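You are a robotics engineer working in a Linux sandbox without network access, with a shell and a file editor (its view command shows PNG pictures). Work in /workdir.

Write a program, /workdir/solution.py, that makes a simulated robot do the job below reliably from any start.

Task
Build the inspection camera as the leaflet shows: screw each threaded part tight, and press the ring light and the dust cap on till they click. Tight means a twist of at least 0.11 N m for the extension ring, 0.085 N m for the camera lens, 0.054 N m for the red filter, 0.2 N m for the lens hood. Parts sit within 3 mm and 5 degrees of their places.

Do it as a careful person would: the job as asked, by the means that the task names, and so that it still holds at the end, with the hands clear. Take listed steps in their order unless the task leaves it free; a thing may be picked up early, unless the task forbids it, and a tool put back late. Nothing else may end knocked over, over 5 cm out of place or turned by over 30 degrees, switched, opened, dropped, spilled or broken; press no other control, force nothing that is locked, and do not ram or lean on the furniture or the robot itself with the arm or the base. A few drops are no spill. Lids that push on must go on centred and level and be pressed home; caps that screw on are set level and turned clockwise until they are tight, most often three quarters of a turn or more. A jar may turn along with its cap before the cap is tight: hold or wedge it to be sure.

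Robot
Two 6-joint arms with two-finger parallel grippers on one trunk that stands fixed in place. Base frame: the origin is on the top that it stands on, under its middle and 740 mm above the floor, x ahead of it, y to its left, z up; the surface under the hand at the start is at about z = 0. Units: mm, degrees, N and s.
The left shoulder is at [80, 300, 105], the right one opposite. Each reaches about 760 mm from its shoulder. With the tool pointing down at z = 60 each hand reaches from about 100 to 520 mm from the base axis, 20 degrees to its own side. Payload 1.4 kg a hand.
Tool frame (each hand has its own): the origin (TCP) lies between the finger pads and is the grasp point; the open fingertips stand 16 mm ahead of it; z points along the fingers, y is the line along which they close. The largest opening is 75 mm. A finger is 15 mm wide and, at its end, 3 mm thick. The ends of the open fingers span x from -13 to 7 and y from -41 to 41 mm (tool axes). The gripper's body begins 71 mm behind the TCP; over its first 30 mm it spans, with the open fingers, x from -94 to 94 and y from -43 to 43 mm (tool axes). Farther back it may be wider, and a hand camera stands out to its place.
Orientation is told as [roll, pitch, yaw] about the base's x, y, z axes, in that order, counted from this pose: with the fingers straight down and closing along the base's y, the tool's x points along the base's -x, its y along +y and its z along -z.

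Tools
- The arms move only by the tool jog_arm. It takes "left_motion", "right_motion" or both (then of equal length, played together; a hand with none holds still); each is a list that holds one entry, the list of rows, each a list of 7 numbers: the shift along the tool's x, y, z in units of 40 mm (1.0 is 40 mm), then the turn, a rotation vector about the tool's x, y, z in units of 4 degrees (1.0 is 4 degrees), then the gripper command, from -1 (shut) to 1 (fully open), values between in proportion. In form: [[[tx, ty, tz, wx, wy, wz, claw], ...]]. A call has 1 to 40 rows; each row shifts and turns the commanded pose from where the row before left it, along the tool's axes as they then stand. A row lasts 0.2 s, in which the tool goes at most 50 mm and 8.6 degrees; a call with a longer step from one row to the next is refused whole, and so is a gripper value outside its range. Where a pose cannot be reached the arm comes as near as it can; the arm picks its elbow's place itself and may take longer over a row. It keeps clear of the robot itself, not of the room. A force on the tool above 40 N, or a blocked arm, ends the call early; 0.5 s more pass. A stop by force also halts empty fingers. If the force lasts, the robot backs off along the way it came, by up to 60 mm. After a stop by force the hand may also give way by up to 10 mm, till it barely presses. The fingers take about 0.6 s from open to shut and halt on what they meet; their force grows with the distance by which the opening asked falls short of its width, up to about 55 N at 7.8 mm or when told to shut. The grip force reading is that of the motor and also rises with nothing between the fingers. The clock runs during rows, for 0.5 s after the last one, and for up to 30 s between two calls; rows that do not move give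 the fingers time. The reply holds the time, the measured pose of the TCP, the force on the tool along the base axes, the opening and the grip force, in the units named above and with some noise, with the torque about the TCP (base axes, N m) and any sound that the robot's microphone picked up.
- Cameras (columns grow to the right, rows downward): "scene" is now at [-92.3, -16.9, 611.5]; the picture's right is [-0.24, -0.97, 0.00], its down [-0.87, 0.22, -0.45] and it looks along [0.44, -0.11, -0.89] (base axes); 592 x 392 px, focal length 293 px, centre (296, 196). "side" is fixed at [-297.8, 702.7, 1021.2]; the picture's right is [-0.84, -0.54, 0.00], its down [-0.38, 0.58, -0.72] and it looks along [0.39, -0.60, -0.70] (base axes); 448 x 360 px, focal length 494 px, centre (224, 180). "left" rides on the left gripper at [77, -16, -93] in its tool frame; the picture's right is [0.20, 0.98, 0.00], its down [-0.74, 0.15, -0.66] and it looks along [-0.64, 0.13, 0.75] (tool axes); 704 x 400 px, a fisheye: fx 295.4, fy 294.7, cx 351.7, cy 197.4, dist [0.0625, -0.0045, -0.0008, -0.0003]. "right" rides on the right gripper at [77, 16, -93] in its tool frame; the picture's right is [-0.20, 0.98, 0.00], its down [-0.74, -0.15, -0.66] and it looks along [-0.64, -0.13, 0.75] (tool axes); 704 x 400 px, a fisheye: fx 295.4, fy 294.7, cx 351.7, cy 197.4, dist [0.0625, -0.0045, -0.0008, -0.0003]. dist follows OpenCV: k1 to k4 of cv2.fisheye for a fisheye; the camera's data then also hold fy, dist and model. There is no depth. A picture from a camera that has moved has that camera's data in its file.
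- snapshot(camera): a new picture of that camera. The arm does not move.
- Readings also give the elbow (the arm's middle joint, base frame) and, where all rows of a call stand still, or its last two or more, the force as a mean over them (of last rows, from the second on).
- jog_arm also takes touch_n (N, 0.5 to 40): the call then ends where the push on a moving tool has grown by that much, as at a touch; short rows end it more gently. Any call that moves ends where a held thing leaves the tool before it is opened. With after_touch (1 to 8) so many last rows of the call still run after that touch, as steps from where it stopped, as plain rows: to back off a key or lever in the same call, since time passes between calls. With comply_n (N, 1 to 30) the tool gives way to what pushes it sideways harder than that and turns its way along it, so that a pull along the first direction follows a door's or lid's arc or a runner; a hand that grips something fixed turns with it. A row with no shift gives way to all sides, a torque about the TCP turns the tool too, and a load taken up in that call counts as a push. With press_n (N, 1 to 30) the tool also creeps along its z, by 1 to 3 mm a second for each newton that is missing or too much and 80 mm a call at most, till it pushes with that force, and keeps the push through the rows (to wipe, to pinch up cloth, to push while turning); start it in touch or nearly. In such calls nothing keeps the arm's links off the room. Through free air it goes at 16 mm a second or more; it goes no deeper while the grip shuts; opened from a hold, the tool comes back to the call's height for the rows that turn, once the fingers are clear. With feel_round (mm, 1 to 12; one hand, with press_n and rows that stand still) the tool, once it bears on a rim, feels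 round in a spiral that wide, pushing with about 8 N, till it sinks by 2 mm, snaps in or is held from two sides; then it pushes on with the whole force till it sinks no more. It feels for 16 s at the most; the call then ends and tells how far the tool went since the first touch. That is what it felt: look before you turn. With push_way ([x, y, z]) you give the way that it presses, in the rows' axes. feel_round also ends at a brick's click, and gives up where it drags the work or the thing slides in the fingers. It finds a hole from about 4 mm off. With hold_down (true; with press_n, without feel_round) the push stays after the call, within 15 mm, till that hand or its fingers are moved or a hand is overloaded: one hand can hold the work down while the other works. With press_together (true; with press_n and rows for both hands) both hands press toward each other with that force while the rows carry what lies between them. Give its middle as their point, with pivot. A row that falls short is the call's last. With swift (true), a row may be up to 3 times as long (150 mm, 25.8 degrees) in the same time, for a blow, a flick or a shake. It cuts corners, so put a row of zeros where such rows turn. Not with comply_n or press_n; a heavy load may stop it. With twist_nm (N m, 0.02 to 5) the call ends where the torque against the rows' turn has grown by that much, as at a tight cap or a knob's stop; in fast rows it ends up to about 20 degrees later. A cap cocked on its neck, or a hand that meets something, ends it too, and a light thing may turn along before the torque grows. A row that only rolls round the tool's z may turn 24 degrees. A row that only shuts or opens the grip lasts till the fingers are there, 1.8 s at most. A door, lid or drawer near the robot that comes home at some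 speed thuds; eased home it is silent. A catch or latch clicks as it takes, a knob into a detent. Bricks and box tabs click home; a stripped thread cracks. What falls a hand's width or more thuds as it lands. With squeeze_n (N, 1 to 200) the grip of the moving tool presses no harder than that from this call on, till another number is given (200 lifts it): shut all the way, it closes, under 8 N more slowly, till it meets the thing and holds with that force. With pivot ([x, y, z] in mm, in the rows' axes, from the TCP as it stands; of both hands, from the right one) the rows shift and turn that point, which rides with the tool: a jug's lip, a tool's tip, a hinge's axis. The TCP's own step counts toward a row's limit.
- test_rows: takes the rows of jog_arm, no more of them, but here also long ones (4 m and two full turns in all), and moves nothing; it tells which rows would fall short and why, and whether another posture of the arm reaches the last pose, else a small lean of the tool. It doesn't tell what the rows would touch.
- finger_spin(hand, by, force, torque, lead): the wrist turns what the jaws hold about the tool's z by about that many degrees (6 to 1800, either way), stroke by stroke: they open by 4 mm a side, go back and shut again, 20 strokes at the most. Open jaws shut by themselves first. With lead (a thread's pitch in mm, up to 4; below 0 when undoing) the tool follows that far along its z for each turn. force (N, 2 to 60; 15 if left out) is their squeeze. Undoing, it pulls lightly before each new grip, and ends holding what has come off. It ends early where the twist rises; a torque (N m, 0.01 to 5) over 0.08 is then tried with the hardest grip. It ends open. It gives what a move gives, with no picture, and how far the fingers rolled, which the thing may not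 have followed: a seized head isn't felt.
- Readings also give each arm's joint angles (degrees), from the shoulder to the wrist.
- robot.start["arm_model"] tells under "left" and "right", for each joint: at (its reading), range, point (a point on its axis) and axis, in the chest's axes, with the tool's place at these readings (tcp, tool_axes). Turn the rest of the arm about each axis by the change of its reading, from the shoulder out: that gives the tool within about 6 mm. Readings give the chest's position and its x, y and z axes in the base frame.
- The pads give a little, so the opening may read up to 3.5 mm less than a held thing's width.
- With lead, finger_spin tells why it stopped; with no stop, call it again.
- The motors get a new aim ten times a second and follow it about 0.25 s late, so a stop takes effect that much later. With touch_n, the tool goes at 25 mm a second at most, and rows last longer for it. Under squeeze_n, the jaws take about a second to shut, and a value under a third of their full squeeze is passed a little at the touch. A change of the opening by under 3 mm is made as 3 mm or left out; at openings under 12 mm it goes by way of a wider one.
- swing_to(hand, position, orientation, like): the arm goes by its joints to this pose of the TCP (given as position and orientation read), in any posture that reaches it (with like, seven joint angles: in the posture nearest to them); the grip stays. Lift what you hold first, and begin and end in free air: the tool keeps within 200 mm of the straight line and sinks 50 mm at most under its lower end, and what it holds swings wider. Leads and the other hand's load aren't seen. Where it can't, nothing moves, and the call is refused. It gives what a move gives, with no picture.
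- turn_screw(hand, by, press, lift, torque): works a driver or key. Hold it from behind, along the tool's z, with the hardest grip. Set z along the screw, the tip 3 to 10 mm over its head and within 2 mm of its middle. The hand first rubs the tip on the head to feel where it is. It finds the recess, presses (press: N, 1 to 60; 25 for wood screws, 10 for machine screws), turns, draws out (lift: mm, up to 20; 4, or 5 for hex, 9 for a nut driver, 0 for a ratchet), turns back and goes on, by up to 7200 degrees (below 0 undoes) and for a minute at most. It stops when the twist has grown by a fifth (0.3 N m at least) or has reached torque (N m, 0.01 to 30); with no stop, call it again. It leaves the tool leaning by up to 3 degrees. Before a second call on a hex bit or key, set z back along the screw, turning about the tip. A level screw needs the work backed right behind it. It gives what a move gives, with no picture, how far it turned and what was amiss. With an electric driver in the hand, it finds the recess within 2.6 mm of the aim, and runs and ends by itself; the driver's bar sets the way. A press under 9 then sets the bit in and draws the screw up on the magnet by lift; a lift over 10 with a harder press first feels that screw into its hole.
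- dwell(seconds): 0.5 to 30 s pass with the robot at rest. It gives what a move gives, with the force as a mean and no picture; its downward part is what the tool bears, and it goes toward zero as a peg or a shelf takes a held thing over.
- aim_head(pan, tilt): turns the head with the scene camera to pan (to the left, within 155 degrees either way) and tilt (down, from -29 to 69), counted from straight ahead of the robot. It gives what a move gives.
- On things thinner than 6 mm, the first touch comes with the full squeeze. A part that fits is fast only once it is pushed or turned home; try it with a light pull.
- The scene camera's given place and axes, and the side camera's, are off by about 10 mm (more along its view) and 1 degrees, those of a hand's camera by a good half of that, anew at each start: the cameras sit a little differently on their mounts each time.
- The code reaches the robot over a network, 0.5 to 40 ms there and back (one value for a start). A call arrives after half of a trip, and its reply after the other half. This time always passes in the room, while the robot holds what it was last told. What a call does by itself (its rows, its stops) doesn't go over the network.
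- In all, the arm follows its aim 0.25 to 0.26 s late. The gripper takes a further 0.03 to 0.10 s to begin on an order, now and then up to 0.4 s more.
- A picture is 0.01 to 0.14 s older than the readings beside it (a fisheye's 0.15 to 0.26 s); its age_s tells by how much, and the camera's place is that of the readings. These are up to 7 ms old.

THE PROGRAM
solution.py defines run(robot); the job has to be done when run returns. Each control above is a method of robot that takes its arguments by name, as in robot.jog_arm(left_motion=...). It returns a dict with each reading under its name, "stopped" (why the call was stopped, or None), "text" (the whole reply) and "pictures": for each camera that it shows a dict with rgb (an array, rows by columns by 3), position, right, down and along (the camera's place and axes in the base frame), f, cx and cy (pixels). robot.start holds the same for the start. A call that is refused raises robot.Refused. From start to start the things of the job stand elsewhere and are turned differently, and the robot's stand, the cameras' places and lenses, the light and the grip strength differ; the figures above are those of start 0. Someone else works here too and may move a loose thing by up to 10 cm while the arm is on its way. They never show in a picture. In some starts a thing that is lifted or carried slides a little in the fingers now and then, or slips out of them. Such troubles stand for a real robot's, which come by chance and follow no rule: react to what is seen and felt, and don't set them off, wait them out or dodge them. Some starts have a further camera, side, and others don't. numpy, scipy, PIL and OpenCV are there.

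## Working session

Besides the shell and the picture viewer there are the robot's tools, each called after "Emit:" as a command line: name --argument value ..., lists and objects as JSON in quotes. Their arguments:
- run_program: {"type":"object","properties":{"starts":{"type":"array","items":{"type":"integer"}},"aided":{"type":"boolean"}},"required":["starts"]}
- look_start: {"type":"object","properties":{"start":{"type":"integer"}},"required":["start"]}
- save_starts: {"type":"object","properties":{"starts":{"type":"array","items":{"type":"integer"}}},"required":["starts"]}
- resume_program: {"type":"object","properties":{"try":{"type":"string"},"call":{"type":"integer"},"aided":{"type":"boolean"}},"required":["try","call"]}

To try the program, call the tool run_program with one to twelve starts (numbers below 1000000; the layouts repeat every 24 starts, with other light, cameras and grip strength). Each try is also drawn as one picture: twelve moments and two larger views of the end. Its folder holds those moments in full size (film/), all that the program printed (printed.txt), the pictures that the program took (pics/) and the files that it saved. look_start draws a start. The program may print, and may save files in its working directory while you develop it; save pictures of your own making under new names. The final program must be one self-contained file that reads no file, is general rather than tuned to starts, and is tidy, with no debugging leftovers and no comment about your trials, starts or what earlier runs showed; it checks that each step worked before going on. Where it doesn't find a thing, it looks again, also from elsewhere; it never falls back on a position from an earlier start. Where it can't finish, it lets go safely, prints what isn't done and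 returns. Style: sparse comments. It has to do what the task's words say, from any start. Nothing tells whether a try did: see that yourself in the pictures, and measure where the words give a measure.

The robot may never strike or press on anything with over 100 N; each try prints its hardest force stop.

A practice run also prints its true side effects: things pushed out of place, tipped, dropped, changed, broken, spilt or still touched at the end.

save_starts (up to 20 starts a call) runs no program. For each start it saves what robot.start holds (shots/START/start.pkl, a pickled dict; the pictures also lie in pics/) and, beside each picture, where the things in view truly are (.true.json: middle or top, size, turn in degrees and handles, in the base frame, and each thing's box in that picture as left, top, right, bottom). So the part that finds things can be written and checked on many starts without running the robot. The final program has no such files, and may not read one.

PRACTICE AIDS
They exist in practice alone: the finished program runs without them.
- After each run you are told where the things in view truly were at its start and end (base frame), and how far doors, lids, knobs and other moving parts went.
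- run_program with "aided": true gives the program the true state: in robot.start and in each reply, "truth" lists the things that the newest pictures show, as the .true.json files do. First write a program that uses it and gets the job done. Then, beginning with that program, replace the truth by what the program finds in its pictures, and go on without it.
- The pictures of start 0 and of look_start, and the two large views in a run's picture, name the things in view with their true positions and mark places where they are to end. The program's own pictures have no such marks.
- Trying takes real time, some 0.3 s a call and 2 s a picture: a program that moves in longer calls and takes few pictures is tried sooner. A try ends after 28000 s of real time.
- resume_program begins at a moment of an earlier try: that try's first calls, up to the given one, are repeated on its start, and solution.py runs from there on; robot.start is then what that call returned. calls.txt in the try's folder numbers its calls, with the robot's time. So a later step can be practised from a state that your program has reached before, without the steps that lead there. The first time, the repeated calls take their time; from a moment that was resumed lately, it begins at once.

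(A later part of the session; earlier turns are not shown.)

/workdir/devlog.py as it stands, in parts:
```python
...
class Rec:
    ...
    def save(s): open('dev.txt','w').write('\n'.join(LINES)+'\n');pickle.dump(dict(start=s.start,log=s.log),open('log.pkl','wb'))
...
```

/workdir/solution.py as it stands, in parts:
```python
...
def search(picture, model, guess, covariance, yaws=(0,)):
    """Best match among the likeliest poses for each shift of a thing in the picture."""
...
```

Emit:
run_program --starts '[1012,1013,1014,1015,1016,1017,1018,1019,1020,1021,1022,1023]' --aided false

```text
start 1012: the program ran to its end; ended at 1181 s after 665 calls; force stops 0; side effects: none; picture: runs/040_start1012/film.png
truly, at the start (base frame, mm): camera body middle [215.0, -95.0, 24.0], turned 80.0 degrees; diffuser ring middle [262.0, -1.0, 6.0], turned -7.0 degrees; extension ring middle [325.0, 170.0, 8.0], turned -143.0 degrees; camera lens middle [262.0, 180.0, 19.0], turned 125.0 degrees; red filter middle [118.0, 68.0, 6.0], turned 22.0 degrees; ring light middle [306.0, -96.0, 29.0], turned 104.0 degrees; lens hood middle [332.0, -243.0, 11.0], turned -31.0 degrees; dust cap middle [282.0, 93.0, 10.0], turned -15.0 degrees; leaflet middle [558.0, 42.0, 133.0], turned -94.0 degrees
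truly, at the end (base frame, mm): camera body middle [203.0, -29.0, 24.0], turned 148.0 degrees; diffuser ring middle [205.0, -25.0, 100.0], turned 55.0 degrees; extension ring middle [205.0, -25.0, 52.0], turned 114.0 degrees; camera lens middle [205.0, -25.0, 75.0], turned -5.0 degrees; red filter middle [205.0, -25.0, 97.0], turned 51.0 degrees; ring light middle [205.0, -25.0, 71.0], turned 91.0 degrees; lens hood middle [205.0, -25.0, 104.0], turned -10.0 degrees; dust cap middle [205.0, -25.0, 120.0], turned -86.0 degrees
Tight: extension ring, at 0.41 N m
Tight: camera lens, at 0.31 N m
Tight: red filter, at 0.34 N m
Clicked: ring light
Tight: lens hood, at 0.46 N m
Clicked: dust cap
The camera is built.

start 1013: the program ran to its end; ended at 1182 s after 646 calls; force stops 0; side effects: none; picture: runs/040_start1013/film.png
truly, at the start (base frame, mm): camera body middle [120.0, -11.0, 24.0], turned -96.0 degrees; diffuser ring middle [154.0, -184.0, 6.0], turned -24.0 degrees; extension ring middle [301.0, 85.0, 8.0], turned 147.0 degrees; camera lens middle [142.0, -99.0, 19.0], turned 24.0 degrees; red filter middle [309.0, 184.0, 6.0], turned -28.0 degrees; ring light middle [245.0, -6.0, 29.0], turned 8.0 degrees; lens hood middle [127.0, 109.0, 11.0], turned 65.0 degrees; dust cap middle [184.0, 292.0, 10.0], turned -78.0 degrees; leaflet middle [497.0, -80.0, 133.0], turned -98.0 degrees
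truly, at the end (base frame, mm): camera body middle [174.0, -27.0, 24.0], turned -120.0 degrees; diffuser ring middle [170.0, -25.0, 100.0], turned 99.0 degrees; extension ring middle [170.0, -25.0, 52.0], turned -86.0 degrees; camera lens middle [170.0, -25.0, 75.0], turned 43.0 degrees; red filter middle [170.0, -25.0, 97.0], turned -125.0 degrees; ring light middle [170.0, -25.0, 71.0], turned 71.0 degrees; lens hood middle [170.0, -25.0, 104.0], turned 74.0 degrees; dust cap middle [170.0, -25.0, 120.0], turned -47.0 degrees; leaflet middle [497.0, -80.0, 133.0], turned -98.0 degrees
Tight: extension ring, at 0.39 N m
Tight: camera lens, at 0.33 N m
Setback: the red filter is not where it was
Tight: red filter, at 0.35 N m
Clicked: ring light
Tight: lens hood, at 0.43 N m
Clicked: dust cap
The camera is built.

start 1014: the program ran to its end; ended at 1139 s after 617 calls; force stops 0; side effects: none; picture: runs/040_start1014/film.png
truly, at the start (base frame, mm): camera body middle [211.0, -147.0, 24.0], turned 159.0 degrees; diffuser ring middle [306.0, -173.0, 6.0], turned -93.0 degrees; extension ring middle [127.0, 131.0, 8.0], turned -81.0 degrees; camera lens middle [393.0, 132.0, 19.0], turned 18.0 degrees; red filter middle [261.0, 133.0, 6.0], turned -8.0 degrees; ring light middle [389.0, -297.0, 29.0], turned 105.0 degrees; lens hood middle [299.0, 56.0, 11.0], turned -59.0 degrees; dust cap middle [389.0, -39.0, 10.0], turned -114.0 degrees; leaflet middle [565.0, -77.0, 133.0], turned -91.0 degrees
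truly, at the end (base frame, mm): camera body middle [208.0, -27.0, 24.0], turned 36.0 degrees; diffuser ring middle [211.0, -30.0, 100.0], turned -132.0 degrees; extension ring middle [211.0, -30.0, 52.0], turned 152.0 degrees; camera lens middle [211.0, -30.0, 75.0], turned -124.0 degrees; red filter middle [211.0, -30.0, 97.0], turned -99.0 degrees; ring light middle [211.0, -30.0, 71.0], turned 114.0 degrees; lens hood middle [211.0, -30.0, 104.0], turned -35.0 degrees; dust cap middle [211.0, -30.0, 120.0], turned -163.0 degrees
Tight: extension ring, at 0.32 N m
Tight: camera lens, at 0.32 N m
Setback: the red filter is not where it was
Tight: red filter, at 0.36 N m
Clicked: ring light
Tight: lens hood, at 0.41 N m
Clicked: dust cap
The camera is built.

start 1015: the program ran to its end; ended at 1242 s after 674 calls; force stops 0; side effects: none; picture: runs/040_start1015/film.png
truly, at the start (base frame, mm): camera body middle [271.0, 188.0, 24.0], turned -176.0 degrees; diffuser ring middle [284.0, -26.0, 6.0], turned 125.0 degrees; extension ring middle [365.0, 97.0, 8.0], turned -116.0 degrees; camera lens middle [284.0, -181.0, 19.0], turned -140.0 degrees; red filter middle [149.0, 87.0, 6.0], turned -143.0 degrees; ring light middle [182.0, -21.0, 29.0], turned -23.0 degrees; lens hood middle [283.0, -337.0, 11.0], turned 9.0 degrees; dust cap middle [405.0, -11.0, 10.0], turned -145.0 degrees; leaflet middle [572.0, -69.0, 133.0], turned -92.0 degrees
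truly, at the end (base frame, mm): camera body middle [293.0, 183.0, 24.0], turned 21.0 degrees; diffuser ring middle [295.0, 178.0, 100.0], turned 77.0 degrees; extension ring middle [295.0, 178.0, 52.0], turned 86.0 degrees; camera lens middle [295.0, 178.0, 75.0], turned -117.0 degrees; red filter middle [295.0, 178.0, 97.0], turned 161.0 degrees; ring light middle [295.0, 178.0, 71.0], turned -34.0 degrees; lens hood middle [295.0, 178.0, 104.0], turned 85.0 degrees; dust cap middle [295.0, 178.0, 120.0], turned 157.0 degrees
Tight: extension ring, at 0.45 N m
Tight: camera lens, at 0.36 N m
Tight: red filter, at 0.42 N m
Clicked: ring light
Tight: lens hood, at 0.48 N m
Clicked: dust cap
The camera is built.

start 1016: the program ran to its end; ended at 1025 s after 552 calls; force stops 0; side effects: none; picture: runs/040_start1016/film.png
truly, at the start (base frame, mm): camera body middle [333.0, -73.0, 24.0], turned 66.0 degrees; diffuser ring middle [281.0, -292.0, 6.0], turned -15.0 degrees; extension ring middle [235.0, -48.0, 8.0], turned -2.0 degrees; camera lens middle [307.0, -168.0, 19.0], turned -68.0 degrees; red filter middle [301.0, 177.0, 6.0], turned 109.0 degrees; ring light middle [172.0, -354.0, 29.0], turned 109.0 degrees; lens hood middle [235.0, -203.0, 11.0], turned -95.0 degrees; dust cap middle [225.0, -119.0, 10.0], turned -157.0 degrees; leaflet middle [553.0, -233.0, 133.0], turned -80.0 degrees
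truly, at the end (base frame, mm): camera body middle [191.0, 9.0, 24.0], turned -50.0 degrees; diffuser ring middle [187.0, 6.0, 100.0], turned -17.0 degrees; extension ring middle [187.0, 7.0, 52.0], turned 97.0 degrees; camera lens middle [187.0, 7.0, 75.0], turned -128.0 degrees; red filter middle [187.0, 7.0, 97.0], turned 13.0 degrees; ring light middle [187.0, 7.0, 71.0], turned -157.0 degrees; lens hood middle [187.0, 7.0, 104.0], turned -85.0 degrees; dust cap middle [187.0, 7.0, 120.0], turned 151.0 degrees; leaflet middle [553.0, -233.0, 133.0], turned -80.0 degrees
Tight: extension ring, at 0.43 N m
Tight: camera lens, at 0.36 N m
Tight: red filter, at 0.34 N m
Clicked: ring light
Tight: lens hood, at 0.44 N m
Clicked: dust cap
The camera is built.

start 1017: the program ran to its end; ended at 1027 s after 550 calls; force stops 0; side effects: none; picture: runs/040_start1017/film.png
truly, at the start (base frame, mm): camera body middle [293.0, -320.0, 24.0], turned -16.0 degrees; diffuser ring middle [401.0, -29.0, 6.0], turned 101.0 degrees; extension ring middle [230.0, -215.0, 8.0], turned 57.0 degrees; camera lens middle [357.0, -142.0, 19.0], turned -110.0 degrees; red filter middle [256.0, -122.0, 6.0], turned 106.0 degrees; ring light middle [87.0, -90.0, 29.0], turned 136.0 degrees; lens hood middle [233.0, -47.0, 11.0], turned 106.0 degrees; dust cap middle [214.0, 65.0, 10.0], turned -76.0 degrees; leaflet middle [573.0, -101.0, 133.0], turned -88.0 degrees
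truly, at the end (base frame, mm): camera body middle [296.0, -320.0, 24.0], turned -175.0 degrees; diffuser ring middle [296.0, -315.0, 100.0], turned -17.0 degrees; extension ring middle [296.0, -315.0, 52.0], turned -136.0 degrees; camera lens middle [296.0, -315.0, 75.0], turned 83.0 degrees; red filter middle [296.0, -315.0, 97.0], turned 15.0 degrees; ring light middle [296.0, -315.0, 71.0], turned 158.0 degrees; lens hood middle [296.0, -315.0, 104.0], turned 5.0 degrees; dust cap middle [296.0, -315.0, 120.0], turned 140.0 degrees
Tight: extension ring, at 0.42 N m
Tight: camera lens, at 0.33 N m
Tight: red filter, at 0.35 N m
Clicked: ring light
Tight: lens hood, at 0.47 N m
Clicked: dust cap
The camera is built.

start 1018: the program ran to its end; ended at 1112 s after 605 calls; force stops 0; side effects: none; picture: runs/040_start1018/film.png
truly, at the start (base frame, mm): camera body middle [197.0, -54.0, 24.0], turned 41.0 degrees; diffuser ring middle [138.0, -243.0, 6.0], turned -1.0 degrees; extension ring middle [104.0, -28.0, 8.0], turned -78.0 degrees; camera lens middle [408.0, -2.0, 19.0], turned 18.0 degrees; red filter middle [240.0, 44.0, 6.0], turned -41.0 degrees; ring light middle [430.0, -123.0, 29.0], turned -140.0 degrees; lens hood middle [160.0, 87.0, 11.0], turned -158.0 degrees; dust cap middle [240.0, 183.0, 10.0], turned -107.0 degrees; leaflet middle [552.0, 168.0, 133.0], turned -89.0 degrees
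truly, at the end (base frame, mm): camera body middle [216.0, -42.0, 24.0], turned -68.0 degrees; diffuser ring middle [211.0, -44.0, 100.0], turned -24.0 degrees; extension ring middle [211.0, -43.0, 52.0], turned -64.0 degrees; camera lens middle [211.0, -43.0, 75.0], turned -14.0 degrees; red filter middle [211.0, -43.0, 97.0], turned -103.0 degrees; ring light middle [211.0, -43.0, 71.0], turned -164.0 degrees; lens hood middle [211.0, -43.0, 104.0], turned 162.0 degrees; dust cap middle [211.0, -43.0, 120.0], turned 146.0 degrees; leaflet middle [552.0, 168.0, 133.0], turned -89.0 degrees
Tight: extension ring, at 0.37 N m
Tight: camera lens, at 0.39 N m
Tight: red filter, at 0.30 N m
Clicked: ring light
Tight: lens hood, at 0.49 N m
Clicked: dust cap
The camera is built.

start 1019: the program ran to its end; ended at 1177 s after 631 calls; force stops 0; side effects: none; picture: runs/040_start1019/film.png
truly, at the start (base frame, mm): camera body middle [227.0, -155.0, 24.0], turned 9.0 degrees; diffuser ring middle [151.0, -432.0, 6.0], turned 141.0 degrees; extension ring middle [344.0, 173.0, 8.0], turned 132.0 degrees; camera lens middle [154.0, 129.0, 19.0], turned 13.0 degrees; red filter middle [232.0, 13.0, 6.0], turned 108.0 degrees; ring light middle [358.0, -352.0, 29.0], turned -99.0 degrees; lens hood middle [268.0, -247.0, 11.0], turned 3.0 degrees; dust cap middle [350.0, -266.0, 10.0], turned 9.0 degrees; leaflet middle [580.0, -44.0, 133.0], turned -88.0 degrees
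truly, at the end (base frame, mm): camera body middle [249.0, -148.0, 24.0], turned -138.0 degrees; diffuser ring middle [246.0, -145.0, 100.0], turned -174.0 degrees; extension ring middle [246.0, -144.0, 52.0], turned -57.0 degrees; camera lens middle [246.0, -144.0, 75.0], turned 13.0 degrees; red filter middle [246.0, -144.0, 97.0], turned 12.0 degrees; ring light middle [246.0, -144.0, 71.0], turned -126.0 degrees; lens hood middle [246.0, -144.0, 104.0], turned 123.0 degrees; dust cap middle [246.0, -144.0, 120.0], turned -30.0 degrees
Tight: extension ring, at 0.37 N m
Tight: camera lens, at 0.32 N m
Tight: red filter, at 0.32 N m
Clicked: ring light
Tight: lens hood, at 0.47 N m
Clicked: dust cap
The camera is built.

start 1020: the program ran to its end; ended at 1166 s after 637 calls; force stops 0; side effects: none; picture: runs/040_start1020/film.png
truly, at the start (base frame, mm): camera body middle [255.0, 134.0, 24.0], turned -47.0 degrees; diffuser ring middle [300.0, -299.0, 6.0], turned -57.0 degrees; extension ring middle [229.0, 39.0, 8.0], turned -79.0 degrees; camera lens middle [315.0, 263.0, 19.0], turned -61.0 degrees; red filter middle [8.0, 149.0, 6.0], turned 48.0 degrees; ring light middle [92.0, -111.0, 29.0], turned -140.0 degrees; lens hood middle [351.0, -117.0, 11.0], turned 142.0 degrees; dust cap middle [194.0, -86.0, 10.0], turned -65.0 degrees; leaflet middle [564.0, -96.0, 133.0], turned -96.0 degrees
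truly, at the end (base frame, mm): camera body middle [253.0, 119.0, 24.0], turned 140.0 degrees; diffuser ring middle [256.0, 122.0, 100.0], turned -91.0 degrees; extension ring middle [256.0, 122.0, 52.0], turned 160.0 degrees; camera lens middle [256.0, 122.0, 75.0], turned 104.0 degrees; red filter middle [256.0, 122.0, 97.0], turned 42.0 degrees; ring light middle [256.0, 122.0, 71.0], turned 179.0 degrees; lens hood middle [256.0, 122.0, 104.0], turned 119.0 degrees; dust cap middle [256.0, 122.0, 120.0], turned -109.0 degrees
Tight: extension ring, at 0.38 N m
Tight: camera lens, at 0.35 N m
Tight: red filter, at 0.37 N m
Clicked: ring light
Tight: lens hood, at 0.49 N m
Clicked: dust cap
The camera is built.

start 1021: the program ran to its end; ended at 1180 s after 660 calls; force stops 0; side effects: none; picture: runs/040_start1021/film.png
truly, at the start (base frame, mm): camera body middle [312.0, -97.0, 24.0], turned 94.0 degrees; diffuser ring middle [240.0, -293.0, 6.0], turned 172.0 degrees; extension ring middle [303.0, 69.0, 8.0], turned 18.0 degrees; camera lens middle [169.0, -43.0, 19.0], turned 122.0 degrees; red filter middle [343.0, 165.0, 6.0], turned 20.0 degrees; ring light middle [306.0, -185.0, 29.0], turned 129.0 degrees; lens hood middle [113.0, -161.0, 11.0], turned -88.0 degrees; dust cap middle [219.0, 104.0, 10.0], turned 6.0 degrees; leaflet middle [533.0, -14.0, 133.0], turned -94.0 degrees
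truly, at the end (base frame, mm): camera body middle [301.0, -72.0, 24.0], turned -29.0 degrees; diffuser ring middle [299.0, -76.0, 100.0], turned 145.0 degrees; extension ring middle [299.0, -76.0, 52.0], turned -133.0 degrees; camera lens middle [299.0, -76.0, 75.0], turned 6.0 degrees; red filter middle [299.0, -76.0, 97.0], turned -84.0 degrees; ring light middle [299.0, -76.0, 71.0], turned -154.0 degrees; lens hood middle [299.0, -76.0, 104.0], turned 23.0 degrees; dust cap middle [299.0, -76.0, 120.0], turned -91.0 degrees
Setback: the camera lens is not where it was
Setback: the camera body has slipped out of the fingers
Tight: extension ring, at 0.33 N m
Tight: camera lens, at 0.37 N m
Tight: red filter, at 0.34 N m
Clicked: ring light
Setback: the lens hood has slid in the fingers
Tight: lens hood, at 0.37 N m
Clicked: dust cap
The camera is built.

start 1022: the program ran to its end; ended at 1143 s after 643 calls; force stops 0; side effects: none; picture: runs/040_start1022/film.png
truly, at the start (base frame, mm): camera body middle [206.0, -177.0, 24.0], turned 173.0 degrees; diffuser ring middle [246.0, -297.0, 6.0], turned -103.0 degrees; extension ring middle [281.0, -24.0, 8.0], turned 68.0 degrees; camera lens middle [256.0, -89.0, 19.0], turned -145.0 degrees; red filter middle [126.0, 143.0, 6.0], turned -66.0 degrees; ring light middle [115.0, -150.0, 29.0], turned -151.0 degrees; lens hood middle [353.0, -95.0, 11.0], turned -169.0 degrees; dust cap middle [219.0, 53.0, 10.0], turned -161.0 degrees; leaflet middle [546.0, -91.0, 133.0], turned -81.0 degrees
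truly, at the end (base frame, mm): camera body middle [213.0, -150.0, 24.0], turned 7.0 degrees; diffuser ring middle [215.0, -154.0, 100.0], turned -136.0 degrees; extension ring middle [214.0, -154.0, 52.0], turned -84.0 degrees; camera lens middle [214.0, -154.0, 75.0], turned 72.0 degrees; red filter middle [214.0, -154.0, 97.0], turned -8.0 degrees; ring light middle [214.0, -154.0, 71.0], turned 162.0 degrees; lens hood middle [214.0, -154.0, 104.0], turned 135.0 degrees; dust cap middle [214.0, -154.0, 120.0], turned 105.0 degrees
Tight: extension ring, at 0.34 N m
Tight: camera lens, at 0.28 N m
Tight: red filter, at 0.29 N m
Clicked: ring light
Setback: the diffuser ring has slipped out of the fingers
Setback: the diffuser ring is not where it was
Tight: lens hood, at 0.49 N m
Clicked: dust cap
The camera is built.

start 1023: the program ran to its end; ended at 1029 s after 555 calls; force stops 0; side effects: none; picture: runs/040_start1023/film.png
truly, at the start (base frame, mm): camera body middle [278.0, 6.0, 24.0], turned 174.0 degrees; diffuser ring middle [268.0, -90.0, 6.0], turned 20.0 degrees; extension ring middle [383.0, 103.0, 8.0], turned 139.0 degrees; camera lens middle [312.0, 89.0, 19.0], turned 163.0 degrees; red filter middle [238.0, 112.0, 6.0], turned 123.0 degrees; ring light middle [411.0, -43.0, 29.0], turned -139.0 degrees; lens hood middle [115.0, 62.0, 11.0], turned -96.0 degrees; dust cap middle [190.0, 217.0, 10.0], turned -61.0 degrees; leaflet middle [576.0, 58.0, 133.0], turned -88.0 degrees
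truly, at the end (base frame, mm): camera body middle [214.0, 5.0, 24.0], turned 143.0 degrees; diffuser ring middle [216.0, 9.0, 100.0], turned 52.0 degrees; extension ring middle [217.0, 9.0, 52.0], turned 32.0 degrees; camera lens middle [217.0, 9.0, 75.0], turned 84.0 degrees; red filter middle [217.0, 9.0, 97.0], turned 105.0 degrees; ring light middle [217.0, 9.0, 71.0], turned -172.0 degrees; lens hood middle [217.0, 9.0, 104.0], turned -8.0 degrees; dust cap middle [217.0, 9.0, 120.0], turned -164.0 degrees
Tight: extension ring, at 0.44 N m
Tight: camera lens, at 0.34 N m
Tight: red filter, at 0.33 N m
Clicked: ring light
Tight: lens hood, at 0.54 N m
Clicked: dust cap
The camera is built.
```

```bash
cd /workdir && d=$(ls -d runs/035_start* | head -1); grep -n "" $d/dev.txt | grep -iE "twist|tight|turn" | tail -40 | cut -c1-170; grep -n "log(" src/j_job.py | cut -c1-200
```

```text
87:c331   turned 485 p9 tw0.05 [0.9 -1.3 112.2] r36 F7 T 0.05 true 1,-0,92 t0 y103 | 211,15 y93
88:c332   turned 557 p9 tw0.06 [-1.0 -2.0 112.9] r-36 F10 T 0.06 true 1,-0,92 t0 y33 | 210,15 y91
89:c333   turned 629 p9 tw0.08 [-4.2 1.0 112.4] r-107 F9 T 0.08 true -0,-1,92 t0 y-33 | 209,18 y86
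90:c341   turned 701 p9 tw0.13 [0.2 -0.5 112.2] r37 F6 T 0.13 true 0,0,92 t0 y-60 | 209,18 y41
91:c342   turned 701 p9 tw0.17 [-0.8 1.1 112.8] r-35 F10 T 0.17 true 0,-1,92 t0 y-90 | 208,21 y-1
92:c343   turned 712 p15 tw0.13 [-1.1 1.1 112.1] r-46 F15 T 0.13 true 0,-1,92 t0 y-101 | 208,21 y-1
93:c344   turned 712 p9 tw0.15 [1.4 4.2 112.3] r-107 F9 T 0.15 true -0,0,92 t0 y-121 | 210,23 y-41
94:c354   turned 723 p15 tw0.04 [0.2 0.3 112.2] r97 F13 T 0.04 true -0,0,92 t0 y-133 | 210,23 y-41
95:c355   turned 795 p9 tw0.04 [1.2 0.3 113.2] r26 F7 T 0.04 true -0,0,92 t0 y156 | 210,23 y-41
96:c356   turned 867 p9 tw0.02 [0.0 -0.6 113.7] r-47 F11 T 0.02 true -0,0,91 t0 y84 | 210,23 y-41
97:c357   turned 928 p9 tw0.04 [-0.3 -0.6 113.2] r-108 F9 T 0.04 true -0,0,91 t0 y22 | 210,23 y-41
98:c366   turned 1000 p9 tw0.05 [1.4 -0.6 112.6] r36 F7 T 0.05 true -0,0,91 t0 y-49 | 210,23 y-41
99:c367   turned 1024 p9 tw0.04 [1.1 -1.1 112.6] r12 F6 T 0.04 true -0,0,91 t0 y-74 | 210,23 y-41
100:c368   turned 1048 p9 tw0.08 [0.6 -1.3 113.0] r-12 F9 T 0.08 true -0,0,91 t0 y-98 | 209,23 y-41
101:c369   turned 1048 p9 tw0.26 [0.5 -0.6 113.2] r-35 F9 T 0.26 true -1,-0,91 t0 y-112 | 210,24 y-50
102:c370   turned 1048 p15 tw0.36 [-0.3 -0.1 112.2] r-45 F14 T 0.36 true -0,-1,91 t0 y-112 | 209,25 y-60
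103:c371   turned 1048 p15 tw0.38 [-0.9 0.3 112.2] r-56 F15 T 0.38 true 0,0,91 t0 y-111 | 209,25 y-71
104:c371 tight after 1048.88
139:c486   turned 126 p9 tw0.07 [0.5 2.4 117.6] r6 F6 T 0.07 true 0,-0,96 t0 y39 | 210,26 y-65
140:c487   turned 198 p9 tw0.07 [2.1 0.4 117.6] r-66 F11 T 0.07 true -1,-0,95 t0 y-33 | 210,26 y-65
141:c488   turned 239 p9 tw0.08 [2.0 -0.7 117.4] r-107 F10 T 0.08 true 0,-0,95 t0 y-74 | 210,25 y-66
142:c497   turned 311 p9 tw0.09 [-0.0 0.6 117.2] r37 F6 T 0.09 true -1,-0,95 t1 y-144 | 210,25 y-67
143:c498   turned 383 p9 tw0.06 [1.8 0.2 117.4] r-36 F10 T 0.06 true -1,-0,95 t1 y143 | 210,25 y-67
144:c499   turned 455 p9 tw0.07 [2.2 -0.5 117.3] r-108 F9 T 0.07 true 0,-0,95 t0 y71 | 210,25 y-67
145:c508   turned 527 p9 tw0.08 [-0.3 -0.3 117.0] r37 F6 T 0.08 true 0,1,95 t0 y1 | 210,25 y-68
146:c509   turned 599 p9 tw0.09 [0.6 -0.1 117.4] r-35 F10 T 0.09 true 0,1,94 t0 y-71 | 210,25 y-68
147:c510   turned 671 p9 tw0.05 [0.9 -0.6 117.2] r-108 F9 T 0.05 true 0,1,94 t0 y-144 | 210,25 y-68
148:c519   turned 743 p9 tw0.06 [0.1 -0.1 116.2] r37 F7 T 0.06 true 0,-0,94 t0 y146 | 210,25 y-69
149:c520   turned 815 p9 tw0.09 [1.4 0.2 116.9] r-36 F10 T 0.09 true 0,-0,94 t0 y74 | 210,25 y-69
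150:c521   turned 887 p9 tw0.07 [1.9 -0.4 116.6] r-107 F9 T 0.07 true 0,1,94 t0 y2 | 210,25 y-69
151:c530   turned 959 p9 tw0.06 [0.1 1.7 116.6] r36 F6 T 0.06 true 0,-0,93 t0 y-70 | 210,25 y-69
152:c531   turned 1031 p9 tw0.11 [1.9 1.3 117.3] r-36 F11 T 0.11 true 0,-0,93 t0 y-142 | 210,25 y-69
153:c532   turned 1055 p9 tw0.06 [2.3 0.2 117.2] r-59 F10 T 0.06 true 0,-0,93 t0 y-165 | 210,25 y-70
154:c533   turned 1079 p9 tw0.07 [2.0 -0.6 117.2] r-84 F11 T 0.07 true 0,-0,93 t0 y170 | 210,25 y-70
155:c534   turned 1079 p9 tw0.22 [0.8 -0.9 116.8] r-107 F10 T 0.22 true 0,0,93 t0 y149 | 210,25 y-71
156:c545   turned 1079 p15 tw0.31 [-0.0 2.0 115.1] r99 F13 T 0.31 true 0,0,93 t0 y144 | 210,27 y-76
157:c546   turned 1079 p21 tw0.23 [-0.4 2.4 114.5] r87 F18 T 0.23 true -1,1,93 t0 y136 | 210,27 y-79
158:c547   turned 1079 p26 tw0.48 [-1.3 3.8 113.1] r77 F23 T 0.48 true -1,-1,93 t0 y132 | 209,30 y-84
159:c548   turned 1079 p26 tw0.47 [-2.9 5.0 113.8] r66 F23 T 0.47 true -0,1,93 t0 y127 | 208,29 y-90
160:c548 tight after 1079.44
112:            log('again', self.foot(arm) - self.place_of(BODY))
127:            log('tight after', self.turned)
205:        log('MOUNTED', tru(part, BODY))
296:                log('TROUBLE', trouble, tru(*self.todo[:1], BODY))
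```

```bash
cd /workdir && python3 - <<'E'
from PIL import Image
import glob
ims=[Image.open(f).crop((0,600,640,1000)).resize((480,300)) for f in sorted(glob.glob('/workdir/runs/040_start10*/film.png'))]
M=Image.new('RGB',(480*3,300*4))
for k,i in enumerate(ims): M.paste(i,(480*(k%3),300*(k//3)))
M.save('/workdir/v/ends40.png')
E
```

```text
(no output)
```

```bash
cd /workdir && python3 - <<'E'
import re,glob,numpy as np
rows={k:[] for k in range(4)}
for f in sorted(glob.glob('runs/03[2-6]_start*/dev.txt')):
    seq=[];segs=[]
    for l in open(f):
        m=re.search(r'turned (\d+) p(\d+) tw(-?[\d.]+)',l)
        if m: seq.append((int(m[1]),int(m[2]),float(m[3])))
        if 'tight after' in l: segs.append(seq);seq=[]
    if len(segs)!=4: continue
    for k,s in enumerate(segs):
        free=[t for a,p,t in s if a<950 and p==9]
        rows[k].append((np.median(free),max(t for a,p,t in s[-3:]),s[-1][2]))
for k,(n,need) in enumerate([('ext',.11),('lens',.085),('filter',.054),('hood',.2)]):
    r=np.array(rows[k]);net=r[:,1]-r[:,0]
    print(n,len(r),'free-running reading median %.2f max %.2f | last reading min %.2f | peak minus free: min %.2f median %.2f | needed %.3f'%(np.median(r[:,0]),r[:,0].max(),r[:,2].min(),net.min(),np.median(net),need))
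E
cmp solution.py /tmp/final_v3.py && cmp solution.py runs/040_start1023/solution.py && echo same; grep -nE "open\(|truth|pickle|imwrite|sleep|log\(" solution.py
```

```text
ext 52 free-running reading median 0.05 max 0.07 | last reading min 0.28 | peak minus free: min 0.25 median 0.32 | needed 0.110
lens 52 free-running reading median 0.04 max 0.07 | last reading min 0.27 | peak minus free: min 0.26 median 0.33 | needed 0.085
filter 52 free-running reading median 0.04 max 0.06 | last reading min 0.29 | peak minus free: min 0.27 median 0.32 | needed 0.054
hood 52 free-running reading median 0.07 max 0.08 | last reading min 0.34 | peak minus free: min 0.28 median 0.38 | needed 0.200
same
```

View /workdir/v/ends40.png

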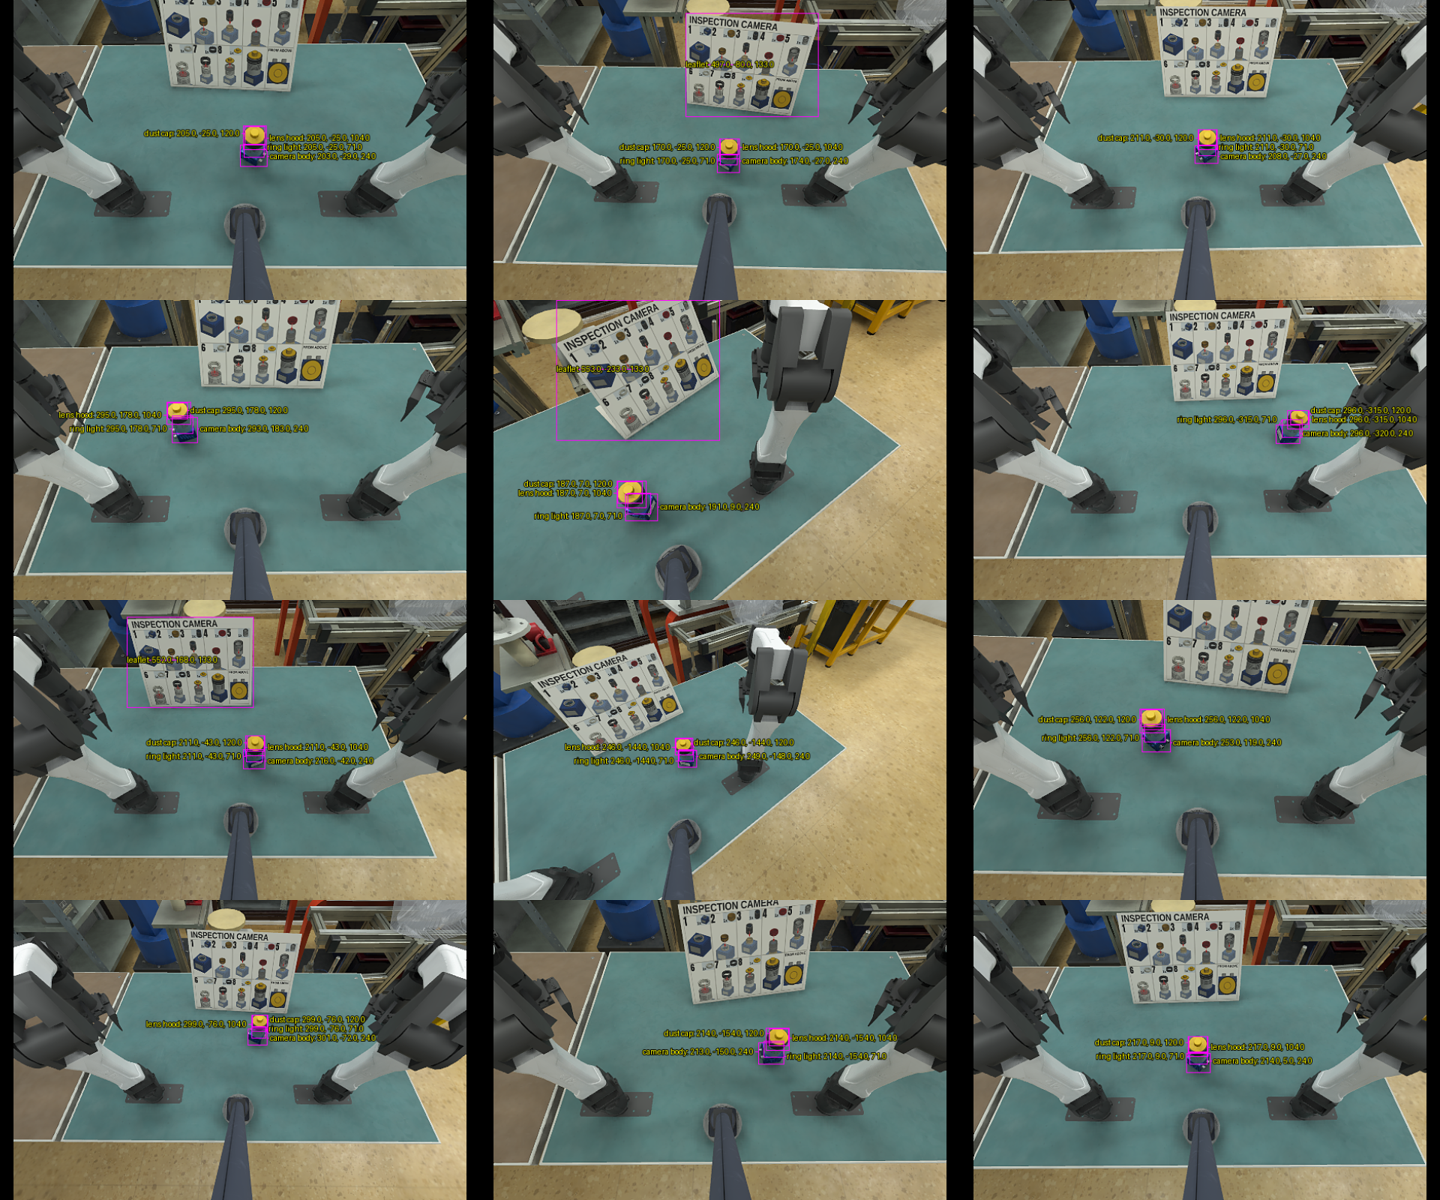

